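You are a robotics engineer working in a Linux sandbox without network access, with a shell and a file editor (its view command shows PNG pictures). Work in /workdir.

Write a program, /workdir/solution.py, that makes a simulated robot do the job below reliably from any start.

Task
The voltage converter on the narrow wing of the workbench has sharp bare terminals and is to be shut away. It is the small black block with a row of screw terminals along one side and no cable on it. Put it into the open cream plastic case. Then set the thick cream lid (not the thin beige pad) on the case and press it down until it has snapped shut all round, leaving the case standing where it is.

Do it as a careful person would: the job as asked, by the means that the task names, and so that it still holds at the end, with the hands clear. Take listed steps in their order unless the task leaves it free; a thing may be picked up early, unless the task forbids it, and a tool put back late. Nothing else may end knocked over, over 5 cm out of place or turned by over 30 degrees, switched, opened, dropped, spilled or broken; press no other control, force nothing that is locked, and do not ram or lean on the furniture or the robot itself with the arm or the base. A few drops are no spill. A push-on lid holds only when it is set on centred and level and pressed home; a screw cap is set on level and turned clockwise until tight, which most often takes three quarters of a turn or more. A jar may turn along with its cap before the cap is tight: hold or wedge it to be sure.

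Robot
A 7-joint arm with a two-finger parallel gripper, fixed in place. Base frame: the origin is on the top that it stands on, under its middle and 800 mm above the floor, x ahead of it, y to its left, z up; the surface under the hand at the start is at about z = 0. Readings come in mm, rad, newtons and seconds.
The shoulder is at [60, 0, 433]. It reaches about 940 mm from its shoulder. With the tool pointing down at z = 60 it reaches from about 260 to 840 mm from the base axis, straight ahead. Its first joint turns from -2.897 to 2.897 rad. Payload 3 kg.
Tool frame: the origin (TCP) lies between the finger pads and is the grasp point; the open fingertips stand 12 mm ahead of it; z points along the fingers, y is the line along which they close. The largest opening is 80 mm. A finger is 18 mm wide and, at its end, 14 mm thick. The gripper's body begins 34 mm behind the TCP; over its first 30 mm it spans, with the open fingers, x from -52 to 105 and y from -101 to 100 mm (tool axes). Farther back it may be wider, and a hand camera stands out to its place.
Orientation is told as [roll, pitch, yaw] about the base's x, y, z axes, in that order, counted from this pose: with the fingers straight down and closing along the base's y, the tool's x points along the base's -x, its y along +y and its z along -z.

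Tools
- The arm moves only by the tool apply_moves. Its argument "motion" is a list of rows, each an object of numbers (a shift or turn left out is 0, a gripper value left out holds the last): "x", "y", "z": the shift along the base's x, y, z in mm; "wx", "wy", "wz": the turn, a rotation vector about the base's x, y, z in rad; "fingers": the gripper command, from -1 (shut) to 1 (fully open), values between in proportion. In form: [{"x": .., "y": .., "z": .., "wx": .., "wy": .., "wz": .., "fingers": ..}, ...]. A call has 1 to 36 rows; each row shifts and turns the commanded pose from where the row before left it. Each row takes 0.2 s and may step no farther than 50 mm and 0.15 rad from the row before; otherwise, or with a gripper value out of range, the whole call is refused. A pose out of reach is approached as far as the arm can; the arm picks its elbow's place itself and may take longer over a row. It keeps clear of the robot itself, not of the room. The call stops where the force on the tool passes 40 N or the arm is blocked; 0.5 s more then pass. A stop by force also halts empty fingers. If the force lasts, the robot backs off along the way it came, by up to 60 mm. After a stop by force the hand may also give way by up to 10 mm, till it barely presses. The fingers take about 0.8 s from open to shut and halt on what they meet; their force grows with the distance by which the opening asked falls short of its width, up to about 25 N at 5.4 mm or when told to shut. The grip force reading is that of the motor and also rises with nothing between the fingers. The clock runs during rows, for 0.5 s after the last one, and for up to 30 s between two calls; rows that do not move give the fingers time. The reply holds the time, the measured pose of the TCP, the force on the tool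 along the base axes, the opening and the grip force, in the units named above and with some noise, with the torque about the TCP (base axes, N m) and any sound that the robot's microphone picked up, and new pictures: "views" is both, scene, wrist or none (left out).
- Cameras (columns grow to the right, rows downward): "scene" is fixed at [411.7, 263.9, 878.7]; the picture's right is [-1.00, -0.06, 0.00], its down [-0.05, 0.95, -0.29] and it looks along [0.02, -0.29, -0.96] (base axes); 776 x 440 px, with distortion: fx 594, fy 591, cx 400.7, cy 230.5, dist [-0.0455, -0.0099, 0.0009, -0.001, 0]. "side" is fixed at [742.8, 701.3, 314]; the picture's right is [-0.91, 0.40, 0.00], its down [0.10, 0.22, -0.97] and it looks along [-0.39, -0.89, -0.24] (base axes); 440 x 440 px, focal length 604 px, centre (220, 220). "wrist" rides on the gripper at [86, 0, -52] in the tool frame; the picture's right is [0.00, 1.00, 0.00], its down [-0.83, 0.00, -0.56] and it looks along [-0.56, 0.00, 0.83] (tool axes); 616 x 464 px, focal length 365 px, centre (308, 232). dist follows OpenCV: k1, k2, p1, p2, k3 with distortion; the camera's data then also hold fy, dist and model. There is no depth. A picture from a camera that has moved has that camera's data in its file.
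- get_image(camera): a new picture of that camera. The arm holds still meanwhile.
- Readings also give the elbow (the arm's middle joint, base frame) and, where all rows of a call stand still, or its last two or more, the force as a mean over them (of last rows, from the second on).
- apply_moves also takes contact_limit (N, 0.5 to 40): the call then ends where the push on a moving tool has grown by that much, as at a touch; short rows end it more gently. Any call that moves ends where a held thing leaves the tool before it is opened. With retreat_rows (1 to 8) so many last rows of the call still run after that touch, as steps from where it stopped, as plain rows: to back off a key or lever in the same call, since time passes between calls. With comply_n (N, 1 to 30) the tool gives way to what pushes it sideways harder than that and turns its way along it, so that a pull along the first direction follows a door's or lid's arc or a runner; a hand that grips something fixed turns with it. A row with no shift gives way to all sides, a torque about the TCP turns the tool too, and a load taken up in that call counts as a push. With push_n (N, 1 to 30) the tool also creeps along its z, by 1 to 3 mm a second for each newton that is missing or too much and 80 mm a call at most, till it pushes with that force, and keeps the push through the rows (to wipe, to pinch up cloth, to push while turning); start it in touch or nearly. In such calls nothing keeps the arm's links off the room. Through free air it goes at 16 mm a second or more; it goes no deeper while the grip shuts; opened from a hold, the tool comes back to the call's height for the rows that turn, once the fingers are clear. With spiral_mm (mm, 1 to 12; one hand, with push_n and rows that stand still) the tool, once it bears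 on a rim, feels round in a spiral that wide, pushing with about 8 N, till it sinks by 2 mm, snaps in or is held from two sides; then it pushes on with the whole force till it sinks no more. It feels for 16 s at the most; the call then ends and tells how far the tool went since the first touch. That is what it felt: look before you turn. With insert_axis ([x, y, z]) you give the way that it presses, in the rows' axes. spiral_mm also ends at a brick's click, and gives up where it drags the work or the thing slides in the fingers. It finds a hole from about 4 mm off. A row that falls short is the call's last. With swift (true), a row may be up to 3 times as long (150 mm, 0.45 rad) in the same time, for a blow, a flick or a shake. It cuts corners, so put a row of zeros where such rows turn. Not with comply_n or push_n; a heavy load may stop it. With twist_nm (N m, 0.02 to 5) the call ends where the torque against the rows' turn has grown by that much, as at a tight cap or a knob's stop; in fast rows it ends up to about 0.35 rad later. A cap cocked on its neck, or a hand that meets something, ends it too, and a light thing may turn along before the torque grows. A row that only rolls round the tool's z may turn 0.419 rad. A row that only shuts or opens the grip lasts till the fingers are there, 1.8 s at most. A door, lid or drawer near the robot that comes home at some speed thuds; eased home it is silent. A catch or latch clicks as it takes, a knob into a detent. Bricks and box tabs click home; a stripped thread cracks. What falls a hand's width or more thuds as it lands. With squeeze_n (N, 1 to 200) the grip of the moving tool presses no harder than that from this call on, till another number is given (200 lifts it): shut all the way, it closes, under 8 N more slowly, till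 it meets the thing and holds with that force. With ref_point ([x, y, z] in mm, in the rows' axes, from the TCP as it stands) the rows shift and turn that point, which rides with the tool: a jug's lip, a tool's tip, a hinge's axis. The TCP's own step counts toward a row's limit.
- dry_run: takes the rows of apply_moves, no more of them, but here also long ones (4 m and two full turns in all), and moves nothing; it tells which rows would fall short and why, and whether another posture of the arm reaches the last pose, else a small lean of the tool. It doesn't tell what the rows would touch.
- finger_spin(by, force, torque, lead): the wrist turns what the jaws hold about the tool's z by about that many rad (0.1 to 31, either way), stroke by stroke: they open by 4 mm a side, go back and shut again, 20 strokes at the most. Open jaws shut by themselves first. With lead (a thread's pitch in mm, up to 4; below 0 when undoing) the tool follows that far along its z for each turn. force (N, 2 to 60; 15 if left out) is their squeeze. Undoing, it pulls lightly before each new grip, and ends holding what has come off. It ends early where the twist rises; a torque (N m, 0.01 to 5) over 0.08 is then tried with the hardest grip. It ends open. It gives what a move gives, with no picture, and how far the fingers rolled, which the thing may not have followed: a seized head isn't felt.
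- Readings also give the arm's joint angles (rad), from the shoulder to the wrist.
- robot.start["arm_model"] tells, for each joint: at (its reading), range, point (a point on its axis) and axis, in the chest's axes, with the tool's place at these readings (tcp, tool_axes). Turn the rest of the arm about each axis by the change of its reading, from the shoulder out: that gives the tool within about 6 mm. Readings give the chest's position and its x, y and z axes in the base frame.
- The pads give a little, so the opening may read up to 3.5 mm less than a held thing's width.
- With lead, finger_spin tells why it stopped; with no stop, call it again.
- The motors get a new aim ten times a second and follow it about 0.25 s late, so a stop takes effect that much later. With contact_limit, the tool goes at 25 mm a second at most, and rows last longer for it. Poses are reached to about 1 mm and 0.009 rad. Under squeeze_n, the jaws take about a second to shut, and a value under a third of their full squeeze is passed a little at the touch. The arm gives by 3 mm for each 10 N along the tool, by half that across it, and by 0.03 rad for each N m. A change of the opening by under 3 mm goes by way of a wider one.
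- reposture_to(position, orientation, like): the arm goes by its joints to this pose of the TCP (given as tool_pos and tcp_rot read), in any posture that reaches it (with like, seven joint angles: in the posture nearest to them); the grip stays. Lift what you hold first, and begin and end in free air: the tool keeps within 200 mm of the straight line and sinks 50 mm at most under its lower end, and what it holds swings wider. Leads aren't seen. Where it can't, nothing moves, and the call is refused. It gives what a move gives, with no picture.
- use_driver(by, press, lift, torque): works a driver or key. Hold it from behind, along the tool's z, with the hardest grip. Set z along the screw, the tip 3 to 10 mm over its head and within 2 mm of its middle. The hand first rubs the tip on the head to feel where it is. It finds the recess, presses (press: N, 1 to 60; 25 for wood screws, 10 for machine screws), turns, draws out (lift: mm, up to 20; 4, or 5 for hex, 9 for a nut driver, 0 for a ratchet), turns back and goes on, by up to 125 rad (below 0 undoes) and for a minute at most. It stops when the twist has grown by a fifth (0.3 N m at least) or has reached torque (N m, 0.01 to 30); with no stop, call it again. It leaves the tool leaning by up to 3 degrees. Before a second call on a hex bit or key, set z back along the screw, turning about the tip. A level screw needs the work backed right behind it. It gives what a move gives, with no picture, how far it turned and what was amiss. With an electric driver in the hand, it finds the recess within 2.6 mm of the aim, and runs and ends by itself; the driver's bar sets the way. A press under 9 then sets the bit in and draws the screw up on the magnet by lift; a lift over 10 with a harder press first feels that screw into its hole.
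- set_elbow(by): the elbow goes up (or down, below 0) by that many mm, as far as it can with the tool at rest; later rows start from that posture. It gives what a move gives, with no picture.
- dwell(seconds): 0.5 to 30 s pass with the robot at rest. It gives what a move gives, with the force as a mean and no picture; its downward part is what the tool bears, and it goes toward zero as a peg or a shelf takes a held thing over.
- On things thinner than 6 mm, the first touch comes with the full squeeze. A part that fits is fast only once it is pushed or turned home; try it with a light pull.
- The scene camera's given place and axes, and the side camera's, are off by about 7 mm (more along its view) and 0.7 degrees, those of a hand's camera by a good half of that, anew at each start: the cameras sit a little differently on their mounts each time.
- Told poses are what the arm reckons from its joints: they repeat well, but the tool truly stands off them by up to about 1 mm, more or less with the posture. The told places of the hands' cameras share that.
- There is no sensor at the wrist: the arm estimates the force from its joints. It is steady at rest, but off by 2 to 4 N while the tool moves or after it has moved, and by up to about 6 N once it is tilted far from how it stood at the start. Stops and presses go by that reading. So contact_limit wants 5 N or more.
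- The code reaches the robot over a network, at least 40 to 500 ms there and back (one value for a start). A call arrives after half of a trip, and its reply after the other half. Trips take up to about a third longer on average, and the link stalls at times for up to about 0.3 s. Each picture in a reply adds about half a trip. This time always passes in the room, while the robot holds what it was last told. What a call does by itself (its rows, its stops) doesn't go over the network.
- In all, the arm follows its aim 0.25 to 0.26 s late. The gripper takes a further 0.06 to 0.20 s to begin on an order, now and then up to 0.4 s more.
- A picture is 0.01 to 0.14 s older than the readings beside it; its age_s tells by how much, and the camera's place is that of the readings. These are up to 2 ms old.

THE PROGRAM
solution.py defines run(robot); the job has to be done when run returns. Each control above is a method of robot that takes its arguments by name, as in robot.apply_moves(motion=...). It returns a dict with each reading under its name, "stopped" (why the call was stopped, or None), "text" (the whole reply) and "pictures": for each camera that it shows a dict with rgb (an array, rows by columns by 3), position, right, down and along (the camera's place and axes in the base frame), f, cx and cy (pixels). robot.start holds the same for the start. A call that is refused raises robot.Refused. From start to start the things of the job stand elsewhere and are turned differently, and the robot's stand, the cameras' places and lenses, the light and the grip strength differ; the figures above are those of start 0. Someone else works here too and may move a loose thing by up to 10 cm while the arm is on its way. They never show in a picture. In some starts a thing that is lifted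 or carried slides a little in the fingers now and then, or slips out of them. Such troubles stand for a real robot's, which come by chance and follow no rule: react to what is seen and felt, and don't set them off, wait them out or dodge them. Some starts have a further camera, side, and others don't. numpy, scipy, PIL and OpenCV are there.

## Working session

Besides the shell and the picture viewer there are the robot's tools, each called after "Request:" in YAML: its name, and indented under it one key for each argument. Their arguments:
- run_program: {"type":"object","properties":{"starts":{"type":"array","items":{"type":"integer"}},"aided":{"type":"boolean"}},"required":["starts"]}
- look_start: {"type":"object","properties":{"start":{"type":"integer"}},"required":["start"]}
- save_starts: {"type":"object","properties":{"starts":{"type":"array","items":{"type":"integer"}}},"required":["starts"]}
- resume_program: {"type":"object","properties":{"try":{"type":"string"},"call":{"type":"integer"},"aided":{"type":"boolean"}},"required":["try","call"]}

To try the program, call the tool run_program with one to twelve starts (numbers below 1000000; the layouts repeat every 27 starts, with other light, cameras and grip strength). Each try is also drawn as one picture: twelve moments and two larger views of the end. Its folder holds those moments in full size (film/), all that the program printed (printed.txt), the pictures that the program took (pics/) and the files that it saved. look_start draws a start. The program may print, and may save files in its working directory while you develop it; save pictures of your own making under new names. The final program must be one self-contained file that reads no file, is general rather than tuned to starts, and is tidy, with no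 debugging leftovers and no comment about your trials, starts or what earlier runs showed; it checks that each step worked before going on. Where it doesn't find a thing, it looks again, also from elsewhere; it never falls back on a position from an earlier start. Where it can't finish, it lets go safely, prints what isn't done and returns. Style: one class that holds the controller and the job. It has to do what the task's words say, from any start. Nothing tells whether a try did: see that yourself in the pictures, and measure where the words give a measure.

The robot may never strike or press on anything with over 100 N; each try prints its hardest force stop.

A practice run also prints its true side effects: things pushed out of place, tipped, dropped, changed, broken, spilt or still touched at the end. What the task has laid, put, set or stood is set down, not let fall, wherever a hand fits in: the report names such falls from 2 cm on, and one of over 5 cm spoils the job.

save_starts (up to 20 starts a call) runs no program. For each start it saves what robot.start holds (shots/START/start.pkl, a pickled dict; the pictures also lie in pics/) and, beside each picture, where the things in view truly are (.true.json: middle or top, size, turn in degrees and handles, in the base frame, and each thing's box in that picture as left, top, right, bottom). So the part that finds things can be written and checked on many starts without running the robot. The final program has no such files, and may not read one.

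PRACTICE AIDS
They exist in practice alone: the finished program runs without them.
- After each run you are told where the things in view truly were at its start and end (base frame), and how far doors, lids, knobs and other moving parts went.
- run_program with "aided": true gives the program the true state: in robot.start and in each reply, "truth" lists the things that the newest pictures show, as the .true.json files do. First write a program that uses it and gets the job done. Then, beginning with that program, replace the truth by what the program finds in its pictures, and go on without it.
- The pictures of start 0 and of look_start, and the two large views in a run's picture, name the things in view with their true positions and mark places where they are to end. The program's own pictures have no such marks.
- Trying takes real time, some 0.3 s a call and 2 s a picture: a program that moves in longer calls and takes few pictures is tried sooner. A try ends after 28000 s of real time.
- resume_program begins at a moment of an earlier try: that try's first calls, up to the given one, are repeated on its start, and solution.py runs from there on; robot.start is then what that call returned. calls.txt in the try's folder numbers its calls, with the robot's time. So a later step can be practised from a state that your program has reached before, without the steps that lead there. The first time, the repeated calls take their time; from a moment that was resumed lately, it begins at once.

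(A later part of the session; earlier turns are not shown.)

Request:
run_program:
  starts: [112,193,220,197,251,32]

```text
start 112: the program ran to its end; ended at 146 s after 173 calls; force stops 0; side effects: none; picture: runs/020_start112/film.png
truly, at the start (base frame, mm): black voltage converter middle [328.0, 538.0, 12.0], turned -146.0 degrees; cream project case middle [326.0, 283.0, 7.0], turned 100.0 degrees; beige mica heat pad middle [330.0, 111.0, 1.0], turned 11.0 degrees; solid state drive board middle [346.0, 187.0, 3.0], turned -20.0 degrees; drive lead small plug middle [303.0, 203.0, 3.0], turned -110.0 degrees; computer mains adapter middle [310.0, -170.0, 49.0], turned -90.0 degrees; large video plug middle [171.0, 187.0, 6.0], turned -13.0 degrees; touch lead middle [198.0, 236.0, 5.0]; touch lead micro plug middle [155.0, 201.0, 7.0], turned -13.0 degrees; drive lead middle [253.0, 269.0, 3.0]; video lead middle [203.0, 190.0, -53.0]; power lead middle [250.0, 223.0, -63.0]; touch display middle [152.0, 292.0, 8.0], turned -13.0 degrees; usb card reader middle [236.0, 363.0, 19.0], turned 2.0 degrees; drive lead usb plug middle [254.0, 361.0, 10.0], turned 2.0 degrees; touch lead usb plug middle [236.0, 362.0, 10.0], turned 2.0 degrees
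truly, at the end (base frame, mm): black voltage converter middle [328.0, 538.0, 12.0], turned -146.0 degrees; cream project case middle [326.0, 283.0, 7.0], turned 100.0 degrees; beige mica heat pad middle [330.0, 111.0, 1.0], turned 11.0 degrees; solid state drive board middle [346.0, 187.0, 3.0], turned -20.0 degrees; drive lead small plug middle [303.0, 203.0, 3.0], turned -110.0 degrees; large video plug middle [171.0, 187.0, 6.0], turned -13.0 degrees; touch lead middle [198.0, 236.0, 5.0]; drive lead middle [253.0, 269.0, 3.0]; touch lead micro plug middle [155.0, 201.0, 7.0], turned -13.0 degrees; computer mains adapter middle [310.0, -170.0, 49.0], turned -90.0 degrees; video lead middle [203.0, 190.0, -53.0]; touch display middle [152.0, 292.0, 8.0], turned -13.0 degrees; usb card reader middle [236.0, 363.0, 19.0], turned 2.0 degrees; power lead middle [250.0, 223.0, -63.0]; drive lead usb plug middle [254.0, 361.0, 10.0], turned 2.0 degrees; touch lead usb plug middle [236.0, 362.0, 10.0], turned 2.0 degrees
Not done: the converter is not in the case and the lid is not shut (the lid was not found).

start 193: the program ran to its end; ended at 303 s after 155 calls; force stops 1, the hardest at 40 N; side effects: none; picture: runs/020_start193/film.png
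truly, at the start (base frame, mm): black voltage converter middle [328.0, 538.0, 12.0], turned -146.0 degrees; cream project case middle [326.0, 283.0, 7.0], turned 100.0 degrees; beige mica heat pad middle [330.0, 111.0, 1.0], turned 11.0 degrees; solid state drive board middle [346.0, 187.0, 3.0], turned -20.0 degrees; drive lead small plug middle [303.0, 203.0, 3.0], turned -110.0 degrees; computer mains adapter middle [310.0, -170.0, 49.0], turned -90.0 degrees; bottom left small parts cabinet drawer middle [313.0, -275.0, 289.0], slid to 0.0 (shut 0.0, open 125.0); large video plug middle [171.0, 187.0, 6.0], turned -13.0 degrees; third left small parts cabinet drawer middle [313.0, -275.0, 362.0], slid to 0.0 (shut 0.0, open 125.0); touch lead middle [198.0, 236.0, 5.0]; touch lead micro plug middle [155.0, 201.0, 7.0], turned -13.0 degrees; drive lead middle [253.0, 269.0, 3.0]; video lead middle [203.0, 190.0, -53.0]; insulating tape middle [200.0, -160.0, 10.0], turned -90.0 degrees; power lead middle [250.0, 223.0, -63.0]; touch display middle [152.0, 292.0, 8.0], turned -13.0 degrees
truly, at the end (base frame, mm): black voltage converter middle [323.0, 277.0, 15.0], turned 102.0 degrees; cream project case middle [326.0, 281.0, 7.0], turned 100.0 degrees; usb card reader middle [236.0, 363.0, 19.0], turned 2.0 degrees; project case lid middle [326.0, 281.0, 22.0], turned -80.0 degrees; drive lead middle [253.0, 269.0, 3.0]; touch display middle [152.0, 292.0, 8.0], turned -13.0 degrees; touch lead middle [198.0, 236.0, 5.0]; touch lead usb plug middle [236.0, 362.0, 10.0], turned 2.0 degrees; drive lead usb plug middle [254.0, 361.0, 10.0], turned 2.0 degrees; touch lead micro plug middle [155.0, 201.0, 7.0], turned -13.0 degrees; large video plug middle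 [171.0, 187.0, 6.0], turned -13.0 degrees; drive lead small plug middle [303.0, 203.0, 3.0], turned -110.0 degrees; black mini computer middle [250.0, 421.0, 15.0], turned 2.0 degrees; small video plug middle [200.0, 430.0, 11.0], turned -88.0 degrees; solid state drive board middle [346.0, 187.0, 3.0], turned -20.0 degrees; computer power plug middle [200.0, 445.0, 11.0], turned -88.0 degrees
truly, parts that move: bottom left small parts cabinet drawer slides from 0 (shut) to 125 (open) mm: 0 at the start, 0 to 0 on the way, 0 at the end; third left small parts cabinet drawer slides from 0 (shut) to 125 (open) mm: 0 at the start, 0 to 0 on the way, 0 at the end; speaker switch slides from 0 (shut) to 2 (open) mm: 0 at the start, 0 to 0 on the way, 0 at the end
Done: the converter is in the case and the lid has snapped shut.

start 220: the program ran to its end; ended at 169 s after 97 calls; force stops 0; side effects: none; picture: runs/020_start220/film.png
truly, at the start (base frame, mm): black voltage converter middle [328.0, 538.0, 12.0], turned -146.0 degrees; cream project case middle [326.0, 283.0, 7.0], turned 100.0 degrees; beige mica heat pad middle [330.0, 111.0, 1.0], turned 11.0 degrees; solid state drive board middle [346.0, 187.0, 3.0], turned -20.0 degrees; drive lead small plug middle [303.0, 203.0, 3.0], turned -110.0 degrees; computer mains adapter middle [310.0, -170.0, 49.0], turned -90.0 degrees; large video plug middle [171.0, 187.0, 6.0], turned -13.0 degrees; touch lead middle [198.0, 236.0, 5.0]; touch lead micro plug middle [155.0, 201.0, 7.0], turned -13.0 degrees; drive lead middle [253.0, 269.0, 3.0]; insulating tape middle [200.0, -160.0, 10.0], turned -90.0 degrees; video lead middle [203.0, 190.0, -53.0]; touch display middle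 [152.0, 292.0, 8.0], turned -13.0 degrees; power lead middle [250.0, 223.0, -63.0]; usb card reader middle [236.0, 363.0, 19.0], turned 2.0 degrees; drive lead usb plug middle [254.0, 361.0, 10.0], turned 2.0 degrees
truly, at the end (base frame, mm): black voltage converter middle [326.0, 281.0, 15.0], turned 99.0 degrees; cream project case middle [326.0, 282.0, 7.0], turned 100.0 degrees; usb card reader middle [236.0, 363.0, 19.0], turned 2.0 degrees; project case lid middle [326.0, 282.0, 22.0], turned -80.0 degrees; drive lead middle [253.0, 269.0, 3.0]; touch display middle [152.0, 292.0, 8.0], turned -13.0 degrees; touch lead middle [198.0, 236.0, 5.0]; touch lead usb plug middle [236.0, 362.0, 10.0], turned 2.0 degrees; drive lead usb plug middle [254.0, 361.0, 10.0], turned 2.0 degrees; touch lead micro plug middle [155.0, 201.0, 7.0], turned -13.0 degrees; large video plug middle [171.0, 187.0, 6.0], turned -13.0 degrees; drive lead small plug middle [303.0, 203.0, 3.0], turned -110.0 degrees; black mini computer middle [250.0, 421.0, 15.0], turned 2.0 degrees; small video plug middle [200.0, 430.0, 11.0], turned -88.0 degrees; solid state drive board middle [346.0, 187.0, 3.0], turned -20.0 degrees; computer power plug middle [200.0, 445.0, 11.0], turned -88.0 degrees
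truly, parts that move: speaker switch slides from 0 (shut) to 2 (open) mm: 0 at the start, 0 to 0 on the way, 0 at the end
Done: the converter is in the case and the lid has snapped shut.

start 197: the program ran to its end; ended at 162 s after 102 calls; force stops 0; side effects: none; picture: runs/020_start197/film.png
truly, at the start (base frame, mm): black voltage converter middle [594.0, 182.0, 12.0], turned 56.0 degrees; cream project case middle [401.0, 2.0, 7.0], turned -135.0 degrees; drive lead small plug middle [322.0, -35.0, 3.0], turned -155.0 degrees; solid state drive board middle [342.0, -77.0, 3.0], turned -65.0 degrees; drive lead middle [334.0, 47.0, 3.0]; touch lead middle [271.0, 63.0, 5.0]; beige mica heat pad middle [277.0, -120.0, 1.0], turned -34.0 degrees; usb card reader middle [388.0, 125.0, 19.0], turned -43.0 degrees; large video plug middle [218.0, 47.0, 6.0], turned -58.0 degrees; drive lead usb plug middle [400.0, 111.0, 10.0], turned -43.0 degrees; touch lead usb plug middle [387.0, 125.0, 10.0], turned -43.0 degrees; touch lead micro plug middle [216.0, 68.0, 7.0], turned -58.0 degrees; touch display middle [279.0, 135.0, 8.0], turned -58.0 degrees; project case lid middle [500.0, 87.0, 8.0], turned -135.0 degrees; black mini computer middle [440.0, 156.0, 15.0], turned -43.0 degrees; small video plug middle [410.0, 198.0, 11.0], turned -133.0 degrees
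truly, at the end (base frame, mm): black voltage converter middle [401.0, 5.0, 15.0], turned 46.0 degrees; cream project case middle [400.0, 3.0, 7.0], turned -135.0 degrees; usb card reader middle [388.0, 125.0, 19.0], turned -43.0 degrees; drive lead middle [334.0, 47.0, 3.0]; project case lid middle [400.0, 3.0, 22.0], turned -135.0 degrees; touch display middle [279.0, 135.0, 8.0], turned -58.0 degrees; touch lead middle [271.0, 63.0, 5.0]; touch lead usb plug middle [387.0, 125.0, 10.0], turned -43.0 degrees; drive lead usb plug middle [400.0, 111.0, 10.0], turned -43.0 degrees; touch lead micro plug middle [216.0, 68.0, 7.0], turned -58.0 degrees; large video plug middle [218.0, 47.0, 6.0], turned -58.0 degrees; drive lead small plug middle [322.0, -35.0, 3.0], turned -155.0 degrees; black mini computer middle [440.0, 156.0, 15.0], turned -43.0 degrees; small video plug middle [410.0, 198.0, 11.0], turned -133.0 degrees; computer power plug middle [421.0, 209.0, 11.0], turned -133.0 degrees; cable label middle [382.0, 220.0, 7.0], turned -64.0 degrees
truly, parts that move: speaker switch slides from 0 (shut) to 2 (open) mm: 0 at the start, 0 to 0 on the way, 0 at the end
Done: the converter is in the case and the lid has snapped shut.

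start 251: the program ran to its end; ended at 140 s after 77 calls; force stops 0; side effects: none; picture: runs/020_start251/film.png
truly, at the start (base frame, mm): black voltage converter middle [594.0, 182.0, 12.0], turned 56.0 degrees; cream project case middle [401.0, 2.0, 7.0], turned -135.0 degrees; drive lead small plug middle [322.0, -35.0, 3.0], turned -155.0 degrees; solid state drive board middle [342.0, -77.0, 3.0], turned -65.0 degrees; drive lead middle [334.0, 47.0, 3.0]; beige mica heat pad middle [277.0, -120.0, 1.0], turned -34.0 degrees; touch lead middle [271.0, 63.0, 5.0]; large video plug middle [218.0, 47.0, 6.0], turned -58.0 degrees; usb card reader middle [388.0, 126.0, 19.0], turned -43.0 degrees; drive lead usb plug middle [400.0, 111.0, 10.0], turned -43.0 degrees; touch lead micro plug middle [216.0, 68.0, 7.0], turned -58.0 degrees; touch lead usb plug middle [387.0, 125.0, 10.0], turned -43.0 degrees; touch display middle [279.0, 135.0, 8.0], turned -58.0 degrees; project case lid middle [500.0, 87.0, 8.0], turned -135.0 degrees; black mini computer middle [440.0, 156.0, 15.0], turned -43.0 degrees; power lead middle [299.0, 16.0, -63.0]
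truly, at the end (base frame, mm): black voltage converter middle [400.0, 0.0, 15.0], turned 45.0 degrees; cream project case middle [401.0, 2.0, 7.0], turned -135.0 degrees; usb card reader middle [388.0, 126.0, 19.0], turned -43.0 degrees; drive lead middle [334.0, 47.0, 3.0]; touch display middle [279.0, 135.0, 8.0], turned -58.0 degrees; project case lid middle [401.0, 2.0, 22.0], turned -135.0 degrees; touch lead middle [271.0, 63.0, 5.0]; touch lead usb plug middle [387.0, 125.0, 10.0], turned -43.0 degrees; drive lead usb plug middle [400.0, 111.0, 10.0], turned -43.0 degrees; touch lead micro plug middle [216.0, 68.0, 7.0], turned -58.0 degrees; large video plug middle [218.0, 47.0, 6.0], turned -58.0 degrees; drive lead small plug middle [322.0, -35.0, 3.0], turned -155.0 degrees; black mini computer middle [440.0, 156.0, 15.0], turned -43.0 degrees; small video plug middle [410.0, 198.0, 11.0], turned -133.0 degrees; computer power plug middle [421.0, 209.0, 11.0], turned -133.0 degrees; cable label middle [382.0, 220.0, 7.0], turned -64.0 degrees
Done: the converter is in the case and the lid has snapped shut.

start 32: the program ran to its end; ended at 170 s after 109 calls; force stops 0; side effects: none; picture: runs/020_start32/film.png
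truly, at the start (base frame, mm): black voltage converter middle [630.0, 135.0, 12.0], turned -62.0 degrees; cream project case middle [421.0, -35.0, 7.0], turned -142.0 degrees; drive lead small plug middle [358.0, -71.0, 3.0], turned -155.0 degrees; solid state drive board middle [377.0, -113.0, 3.0], turned -65.0 degrees; beige mica heat pad middle [312.0, -155.0, 1.0], turned -34.0 degrees; drive lead middle [369.0, 12.0, 3.0]; large video plug middle [253.0, 11.0, 6.0], turned -58.0 degrees; touch lead middle [307.0, 27.0, 5.0]; touch lead micro plug middle [251.0, 33.0, 7.0], turned -58.0 degrees; touch display middle [314.0, 99.0, 8.0], turned -58.0 degrees; usb card reader middle [424.0, 90.0, 19.0], turned -43.0 degrees; drive lead usb plug middle [435.0, 76.0, 10.0], turned -43.0 degrees; touch lead usb plug middle [423.0, 89.0, 10.0], turned -43.0 degrees; video lead middle [278.0, -9.0, -53.0]; power lead middle [335.0, -19.0, -63.0]; project case lid middle [535.0, 52.0, 8.0], turned -135.0 degrees
truly, at the end (base frame, mm): black voltage converter middle [421.0, -35.0, 15.0], turned 39.0 degrees; cream project case middle [421.0, -35.0, 7.0], turned -141.0 degrees; project case lid middle [421.0, -35.0, 22.0], turned -142.0 degrees; drive lead middle [369.0, 12.0, 3.0]; usb card reader middle [424.0, 90.0, 19.0], turned -43.0 degrees; touch lead middle [307.0, 27.0, 5.0]; touch display middle [314.0, 99.0, 8.0], turned -58.0 degrees; touch lead usb plug middle [423.0, 89.0, 10.0], turned -43.0 degrees; drive lead usb plug middle [435.0, 76.0, 10.0], turned -43.0 degrees; touch lead micro plug middle [251.0, 33.0, 7.0], turned -58.0 degrees; large video plug middle [253.0, 11.0, 6.0], turned -58.0 degrees; drive lead small plug middle [358.0, -71.0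, 3.0], turned -155.0 degrees; black mini computer middle [475.0, 121.0, 15.0], turned -43.0 degrees; small video plug middle [445.0, 162.0, 11.0], turned -133.0 degrees; solid state drive board middle [377.0, -113.0, 3.0], turned -65.0 degrees; cable label middle [417.0, 185.0, 7.0], turned -64.0 degrees
truly, parts that move: speaker switch slides from 0 (shut) to 2 (open) mm: 0 at the start, 0 to 0 on the way, 0 at the end
Done: the converter is in the case and the lid has snapped shut.
```

```bash
cd /workdir/dev; python ev.py 020; cat debug.py; head -c 5000 ../runs/020_start112/dbg.txt; echo; head -40 ../runs/020_start112/calls.txt
```

```text
020_start112 W320 SHORT SHORT SHORT SHORT SHORT SHORT SHORT SHORT SHORT SHORT SHORT SHORT SHORT SHORT SHORT SHORT SHORT SHORT SHORT SHORT SHORT SHORT SHORT SHORT SHORT SHORT SHORT SHORT SHORT SHORT SHORT SHORT SHORT SHORT SHORT SHORT SHORT SHORT SHORT SHORT SHORT SHORT SHORT SHORT SHORT SHORT SHORT SHORT SHORT SHORT SHORT SHORT SHORT SHORT SHORT SHORT SHORT SHORT SHORT SHORT SHORT SHORT SHORT SHORT SHORT SHORT SHORT SHORT SHORT SHORT SHORT SHORT SHORT SHORT SHORT SHORT SHORT SHORT SHORT SHORT Not done: the converter is not in the case and the lid is not shut (the lid was not found). ac53 j5[1.31,1.31] j7[-0.45,-0.45]
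020_start193 W438 e e e e e e e e e RESTAGE 
    take-con [535. 77.3 19.1 34.1 10. 13.3 64.2] park SLIP#37 !see_load RESTAGE 
    take-con [542.7 87.5 18.5 -14.5 5. 37.7 64.2] park td9.3 
    take-con [538.4 92.5 18.9 45.9 5. 11.2 66.9] td-0.1 STOWED 
    take-lid [415.3 59.2 15.6 0.1 5. 12.2 80. ] SLIP#98 !see_load park STOWED 
    take-lid STOP#112stopped in row 2: the force on the tool passed its limit at 40 N (the    [364.7 59.9 27.6 4.9 5. 11.6 77.9] !take STOWED 
    take-lid e [364.2 67.2 30.2 4.9 0.6 15.4 77.9] td-0.0 SNAP DONE ac34 j5[-1.12,0.38] j7[0.02,2.02]
020_start197 W620 e e e e e e e e e e e e e 
    take-con [548.8 58.1 20.4 10.9 10. 13. 66.9] !take 
    take-con e [593.5 106.8 19.7 15. 5. 57. 66.9] e td0.7 STOWED 
    take-lid e e [413.7 61.3 15.8 -0. 5. 14.3 80. ] td0.7 SNAP DONE ac32 j5[-1.12,1.0] j7[0.4,2.08]
020_start220 W553 e e e e e e e e e RESTAGE 
    take-con [537.3 73.7 19.6 34.2 15. 13.4 64.2] park td-0.9 
    take-con [539. 96.6 18.7 44.7 5. 16.6 66.9] td1.2 STOWED 
    take-lid [415. 57.6 14.3 0.1 5. 10.6 80. ] td0.4 SNAP DONE ac34 j5[-1.13,0.42] j7[-0.01,2.02]
020_start251 W357 e e e e e e e e e e e e 
    take-con [548. 62.9 19.5 10.9 5. 13.5 66.9] td0.1 STOWED 
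    take-lid e [413.7 58.1 15.7 -0.1 5. 11.1 80. ] td0.5 SNAP DONE ac24 j5[-1.1,1.02] j7[-0.66,2.08]
020_start32 W496 RESTAGE 
    take-con e e e [543. 55.3 18. -16.5 15. 14.1 64.2] !take RESTAGE 
    take-con [594.9 68. 18.3 -11.5 5. 18.5 64.2] park td0.9 
    take-con [554.5 93.7 17.7 -45.4 5. 13. 66.9] td1.1 STOWED 
    take-lid [415.7 58.4 15.4 0. 5. 11.4 80. ] td0.7 SNAP DONE ac46 j5[-0.15,0.44] j7[0.45,1.65]


# ======== development wrapper ========
import pickle as _pk, time as _tm, traceback as _tb
np.set_printoptions(precision=1,suppress=True,linewidth=200)
_AC=[99];_LOG=[];_F=None;_T={};_J=[None]
_NAMES={'converter':'black voltage converter','case':'cream project case','lid':'project case lid'}
def _p(*a):
    print(*a,file=_F,flush=True)
def _truth(name):
    t=_T.get(_NAMES.get(name))
    return None if t is None else pose_of((*t['centre'][:2],t['foot_top_z'][0]),t['yaw'])
def _rel(name,pose):
    t=_truth(name); j=_J[0]; s=''
    if j.wall is not None: s=f"w{np.r_[j.by_wall(pose[:3,3]),wrap(yaw_of(pose)-yaw_of(j.wall)),tilt_of(pose)]}"
    if t is not None:
        d=difference(np.linalg.inv(t)@pose,np.eye(4)); 
        s+=f" err{np.r_[d[:3],wrap(yaw_of(pose)-yaw_of(t),360 if name=='converter' else 180)]}"
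    return s
class _R:
    def __init__(s,r): s.r=r; s.start=r.start; s.Refused=r.Refused; s.n=0; _LOG.append(dict(r.start,call=0))
    def __getattr__(s,k):
        def f(**a):
            o=getattr(s.r,k)(**a); s.n+=1; _LOG.append(dict(o,call=s.n)); j=_J[0]
            for t in o.get('truth') or []: _T[t['name']]=t
            if 'short' in o['text']: _p('TEXT',[l for l in o['text'].split('\n') if 'short' in l])
            m=a.get('motion',[{}]); w=np.array(o['tool_pos']) if j.wall is None else j.by_wall(o['tool_pos'])
            if k=='reposture_to': _p('REPOSTURE like',np.round(a['like'],2).tolist(),'got',np.round(o['joint angles'],2).tolist())
            if j.wall is not None: _AC.append(j.arm_clearance(np.array(o['joint angles'])))
            if o.get('pictures'): _p(f"  #{s.n} pic{sum(bool(x.get('pictures')) for x in _LOG)-1} {w}")
            else: _p(f"  #{s.n} t{o['t']:.0f} {len(m)}r {w} F{np.array(o['ft_force'])} gap{o['finger_gap']} j5 {o['joint angles'][4]:.2f} j7 {o['joint angles'][6]:.2f} ac{_AC[-1]:.0f}",(o['stopped'] or '')[:70],o.get('heard') or '', 'cl%s'%a['contact_limit'] if 'contact_limit' in a else '')
            return o
        return f
def _wrapm(name):
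    f=getattr(Job,name)
    def g(self,*a,**k):
        _p(name,*[x.name for x in a if hasattr(x,'name')]); r=f(self,*a,**k)
        if name=='survey': _p('mount',np.round(difference(self.mount,np.eye(4)),2).tolist(),'wall',round(yaw_of(self.wall),2),round(np.linalg.norm(self.wall[:3,3]),1))
        if name=='see_load' and self.load: _p('   held',difference(self.held@pose_of(axes=np.eye(3)),np.eye(4))[:3],_rel(self.load.name,self.tool()@self.held))
        if name=='locate': _p('   located',a[0].name,_rel(a[0].name,self.seen[a[0].name]),(_T.get(_NAMES[a[0].name]) or {}).get('foot_top_z'))
        if name=='see_case': _p('   case',_rel('case',self.seen['case']))
        if name=='take': _p('   grip',np.r_[self.by_wall(a[1][:3,3]),wrap(yaw_of(a[1])-yaw_of(self.wall)-90),180-tilt_of(a[1]),self.clearance(a[1]),a[2]])
        if isinstance(r,(bool,np.bool_,float)): _p('  ',name,'->',r if not isinstance(r,float) else round(r,1))
        return r
    setattr(Job,name,g)
for _n in 'survey fetch restage line_up press_lid withdraw locate see_load see_case is_stowed is_on_case is_shut take park drag touch_down release'.split():
    if hasattr(Job,_n): _wrapm(_n)
_lk=likeness;_S=[]
def likeness(view,thing,pose,evidence,others=()):
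    r=_lk(view,thing,pose,evidence,others); _S.append((r,evidence,pose)); return r
_fd=find
def find(view,wall,thing,last=None,others=()):
    _S.clear(); t=_tm.process_time(); r=_fd(view,wall,thing,last,others); shown=[]
    _LOG[-1].setdefault('finds',[]).append((thing.name,last,[(o.name,p) for o,p in others],r))
    for sc,ev,p in sorted(_S,key=lambda x:-x[0]):
        if len(shown)<2 and (sc>.3 or not shown) and all(np.abs(difference(p,q)).max()>5 for q in shown):
            shown.append(p); _p(f'     like {thing.name} {sc:.2f} ev{ev:.2f}',_rel(thing.name,p),'%.1fs'%(_tm.process_time()-t))
    return r
INJECT={}
try: INJECT=eval(open('/workdir/dev/inject.txt').read())
except FileNotFoundError: pass
_lu=Job.line_up;_N={};_RNG=[None]
def _line_up(self):
    th=self.load
    if _N.get(th.name,0)<INJECT.get(th.name,0):
        _N[th.name]=_N.get(th.name,0)+1
        goal=shifted(self.seat_pose(th,self.held),(CLUTTER+12*(th is LID)-th.seat)*UP); d=difference(goal,self.aim); L=np.linalg.norm(d[:2])
        left=_RNG[0].uniform(*INJECT.get(th.name+'_left',(0,200 if th is CONVERTER else 95))); f=max(0,1-left/max(L,1))
        self.move(nudged(self.aim,f*d),pace=20); _p('INJECT',th.name,round(left),_rel(th.name,self.tool()@self.held))
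        self.fingers(80); self.move(shifted(self.aim,25*UP)); self.fingers(0)
        self.move(nudged(self.aim,min(1-f,50/max(L,1))*d*[1,1,0,0,0,0])); self.holding(); return None
    return _lu(self)
Job.line_up=_line_up
if INJECT: ATTEMPTS=20
_fe=fit_edges
def fit_edges(view,thing,pose,spread,screens=()):
    import sys
    r=_fe(view,thing,pose,spread,screens); c=sys._getframe(1).f_code.co_qualname
    if 'see_' in c or 'take' in c: _p(f'     fit {thing.name} ev{r[1]:.2f} moved',difference(np.linalg.inv(pose)@r[0],np.eye(4)))
    return r
_fw=fit_wall
def fit_wall(pairs,hand):
    r=_fw(pairs,hand); _p('   wall support',r[1],None if r[0] is None else '%.1f %.1f'%(yaw_of(r[0]),np.linalg.norm(r[0][:3,3]))); return r
def run(robot):
    global _F
    _F=open('dbg.txt','w'); _LOG.clear(); _T.clear(); _N.clear(); _RNG[0]=np.random.default_rng(int(robot.start['pictures']['wrist']['rgb'].sum())+INJECT.get('seed',0))
    j=_J[0]=Job(_R(robot))
    try: j.run()
    except Exception: _tb.print_exc(); _tb.print_exc(file=_F)
    _pk.dump(dict(log=[o for o in _LOG if o.get('pictures')],mount=j.mount,wall=j.wall),open('log.pkl','wb'))
survey
  #1 t1 2r [330.7  54.  302. ] F[-2.3 -0.4 -0.6] gap80.0 j5 1.14 j7 -0.61 ac99   
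  #2 pic1 [330.7  54.  301.7]
   wall support 320 89.1 398.9
TEXT ["out of reach, approached as far as the arm can: row 2 (row 2: the arm would meet the robot's body; short by 6.0 mm and 0.017 rad)"]
  #3 t6 5r [108.5  88.8 299.7] F[-0.1  0.2  1.1] gap80.0 j5 1.31 j7 -0.44 ac55   
TEXT ["out of reach, approached as far as the arm can: row 1 (row 1: the arm would meet the robot's body; short by 30.0 mm and 0.052 rad)"]
  #4 t7 5r [108.3  88.7 299.7] F[0.1 0.1 0.9] gap80.0 j5 1.31 j7 -0.45 ac54   
TEXT ["out of reach, approached as far as the arm can: row 1 (row 1: the arm would meet the robot's body; short by 30.0 mm and 0.052 rad)"]
  #5 t8 5r [108.3  88.7 299.7] F[0.  0.2 1. ] gap80.0 j5 1.31 j7 -0.45 ac54   
TEXT ["out of reach, approached as far as the arm can: row 1 (row 1: the arm would meet the robot's body; short by 30.0 mm and 0.052 rad)"]
  #6 t10 5r [108.3  88.7 299.8] F[0.3 0.2 1.1] gap80.0 j5 1.31 j7 -0.45 ac54   
TEXT ["out of reach, approached as far as the arm can: row 1 (row 1: the arm would meet the robot's body; short by 30.0 mm and 0.052 rad)"]
  #7 t11 5r [108.3  88.7 299.7] F[0.1 0.1 1.2] gap80.0 j5 1.31 j7 -0.45 ac54   
TEXT ["out of reach, approached as far as the arm can: row 1 (row 1: the arm would meet the robot's body; short by 30.0 mm and 0.052 rad)"]
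  #8 t13 5r [108.3  88.7 299.8] F[0.2 0.1 0.6] gap80.0 j5 1.31 j7 -0.45 ac54   
TEXT ["out of reach, approached as far as the arm can: row 1 (row 1: the arm would meet the robot's body; short by 30.0 mm and 0.052 rad)"]
  #9 t14 5r [108.3  88.7 299.8] F[-0.1  0.1  1. ] gap80.0 j5 1.31 j7 -0.45 ac54   
TEXT ["out of reach, approached as far as the arm can: row 1 (row 1: the arm would meet the robot's body; short by 30.0 mm and 0.052 rad)"]
  #10 t16 5r [108.3  88.7 299.7] F[-0.1  0.2  1. ] gap80.0 j5 1.31 j7 -0.45 ac54   
  #11 pic2 [108.3  88.7 299.8]
   wall support 842 89.1 398.9
TEXT ["out of reach, approached as far as the arm can: row 1 (row 1: the arm would meet the robot's body; short by 30.0 mm and 0.052 rad)"]
  #12 t19 5r [108.7  88.8 299.8] F[-0.4  0.   1. ] gap80.0 j5 1.31 j7 -0.45 ac54   
TEXT ["out of reach, approached as far as the arm can: row 1 (row 1: the arm would meet the robot's body; short by 30.0 mm and 0.052 rad)"]
  #13 t20 5r [108.7  88.8 299.7] F[-0.3 -0.1  0.9] gap80.0 j5 1.31 j7 -0.45 ac54   
TEXT ["out of reach, approached as far as the arm can: row 1 (row 1: the arm would meet the robot's body; short by 30.0 mm and 0.052 rad)"]
  #14 t22 5r [108.7  88.8 299.8] F[-0.1  0.   0.7] gap80.0 j5 1.31 j7 -0.45 ac54   
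TEXT ["out of reach, approached as far as the arm can: row 1 (row 1: the arm would meet the robot's body; short by 30.0 mm and 0.052 rad)"]
  #15 t23 5r [108.7  88.8 299.8] F[-0.1 -0.1  0.6] gap80.0 j5 1.31 j7 -0.45 ac54   
TEXT ["out of reach, approached as far as the arm can: row 1 (row 1: the arm would meet the robot's body; short by 30.0 mm and 0.052 rad)"]
  #16 t24 5r [108.7  88.8 299.7] F[-0.3  0.1  0.6] gap80.0 j5 1.31 j7 -0.45 ac54   
TEXT ["out of reach, approached as far as the arm can: row 1 (row 1: the arm would meet the robot's body; short by 30.0 mm and 0.052 rad)"]
  #17 t26 5r [108.7  88.8 299.8] F[-0.2 -0.1  0.3] gap80.0 j5 1.31 j7 -0.45 ac54   
TEXT ["out of reach, approached as far as the arm can: row 1 (row 1: the arm would meet the robot's body; short by 30.0 mm and 0.052 rad)"]
  #18 t27 5r [108.7  88.8 299.7] F[0.  0.  0.4] gap80.0 j5 1.31 j7 -0.45 ac54   
TEXT ["out of reach, approached as far as the arm can: row 1 (row 1: the arm would meet the robot's body; short by 30.0 mm and 0.052 rad)"]
  #19 t29 5r [108.7  88.8 299.8] F[-0.2 -0.3  0.3] gap80.0 j5 1.31 j7 -0.45 ac54   
  #20 pic3 [108.7  88.8 299.7]
   wall support 1369 89.1 399.0
TEXT ["out of reach, approached as far as the arm can: row 1 (row 1: the arm would meet the robot's body; short by 30.0 mm and 0.052 rad)"]
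  #21 t32 5r [108.7  88.9 299.7] F[-0.1 -0.1  0.4] gap80.0 j5 1.31 j7 -0.45 ac54   
TEXT ["out of reach, approached as far as the arm can: row 1 (row 1: the arm would meet the robot's body; short by 30.0 mm and 0.052 rad)"]
  #22 t34 5r [108.7  88.9 299.8] F[-0.2  0.   0.7] gap80.0 j5 1.31 j7 -0.45 ac54   
TEXT ["out of reach, approached as far as the arm can: row 1 (row 1: the arm would meet the robot's body; short by 30.0 mm and 0.052 rad)"]
  #23 t36 5r [108.7  88.9 299.7] F[-0.4  0.1  0.4] gap80.0 j5 1.31 j7 -0.45 ac54   
TEXT ["out of reach, approached as far as the arm can: row 1 (row 1: the arm would meet the robot's body; short by 30.0 mm and 0.052 rad)"]
  #24 t37 5r [108.7  88.9 299.7] F[-0.5  0.2  0.6] gap80.0 j5 1.31 j7 -0.45 ac54   
TEXT ["out of reach, approached as far as the arm can: row 1 (row 1: the arm would meet the robot's body; short by 30.0 mm and 0.052 rad)"]
  #25 t38 5r [108.7  88.9 299.8] F[-0.4  0.1  0.4] gap80.0 j5 1.31 j7 -0.45 ac54   
TEXT ["out of reach, approached as far as the arm 
1 1.4 s apply_moves
2 2.5 s apply_moves
3 5.6 s apply_moves
4 7.0 s apply_moves
5 8.4 s apply_moves
6 9.8 s apply_moves
7 11.2 s apply_moves
8 12.7 s apply_moves
9 14.1 s apply_moves
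10 15.5 s apply_moves
11 16.6 s apply_moves
12 18.7 s apply_moves
13 20.1 s apply_moves
14 21.6 s apply_moves
15 23.0 s apply_moves
16 24.5 s apply_moves
17 25.9 s apply_moves
18 27.3 s apply_moves
19 28.7 s apply_moves
20 29.7 s apply_moves
21 32.5 s apply_moves
22 34.1 s apply_moves
23 35.5 s apply_moves
24 36.9 s apply_moves
25 38.4 s apply_moves
26 39.8 s apply_moves
27 41.2 s apply_moves
28 42.6 s apply_moves
29 43.6 s apply_moves
30 46.6 s apply_moves
31 48.1 s apply_moves
32 49.5 s apply_moves
33 50.9 s apply_moves
34 52.3 s apply_moves
35 53.7 s apply_moves
36 55.1 s apply_moves
37 56.5 s apply_moves
38 57.5 s apply_moves
39 68.4 s apply_moves
40 69.7 s apply_moves
```

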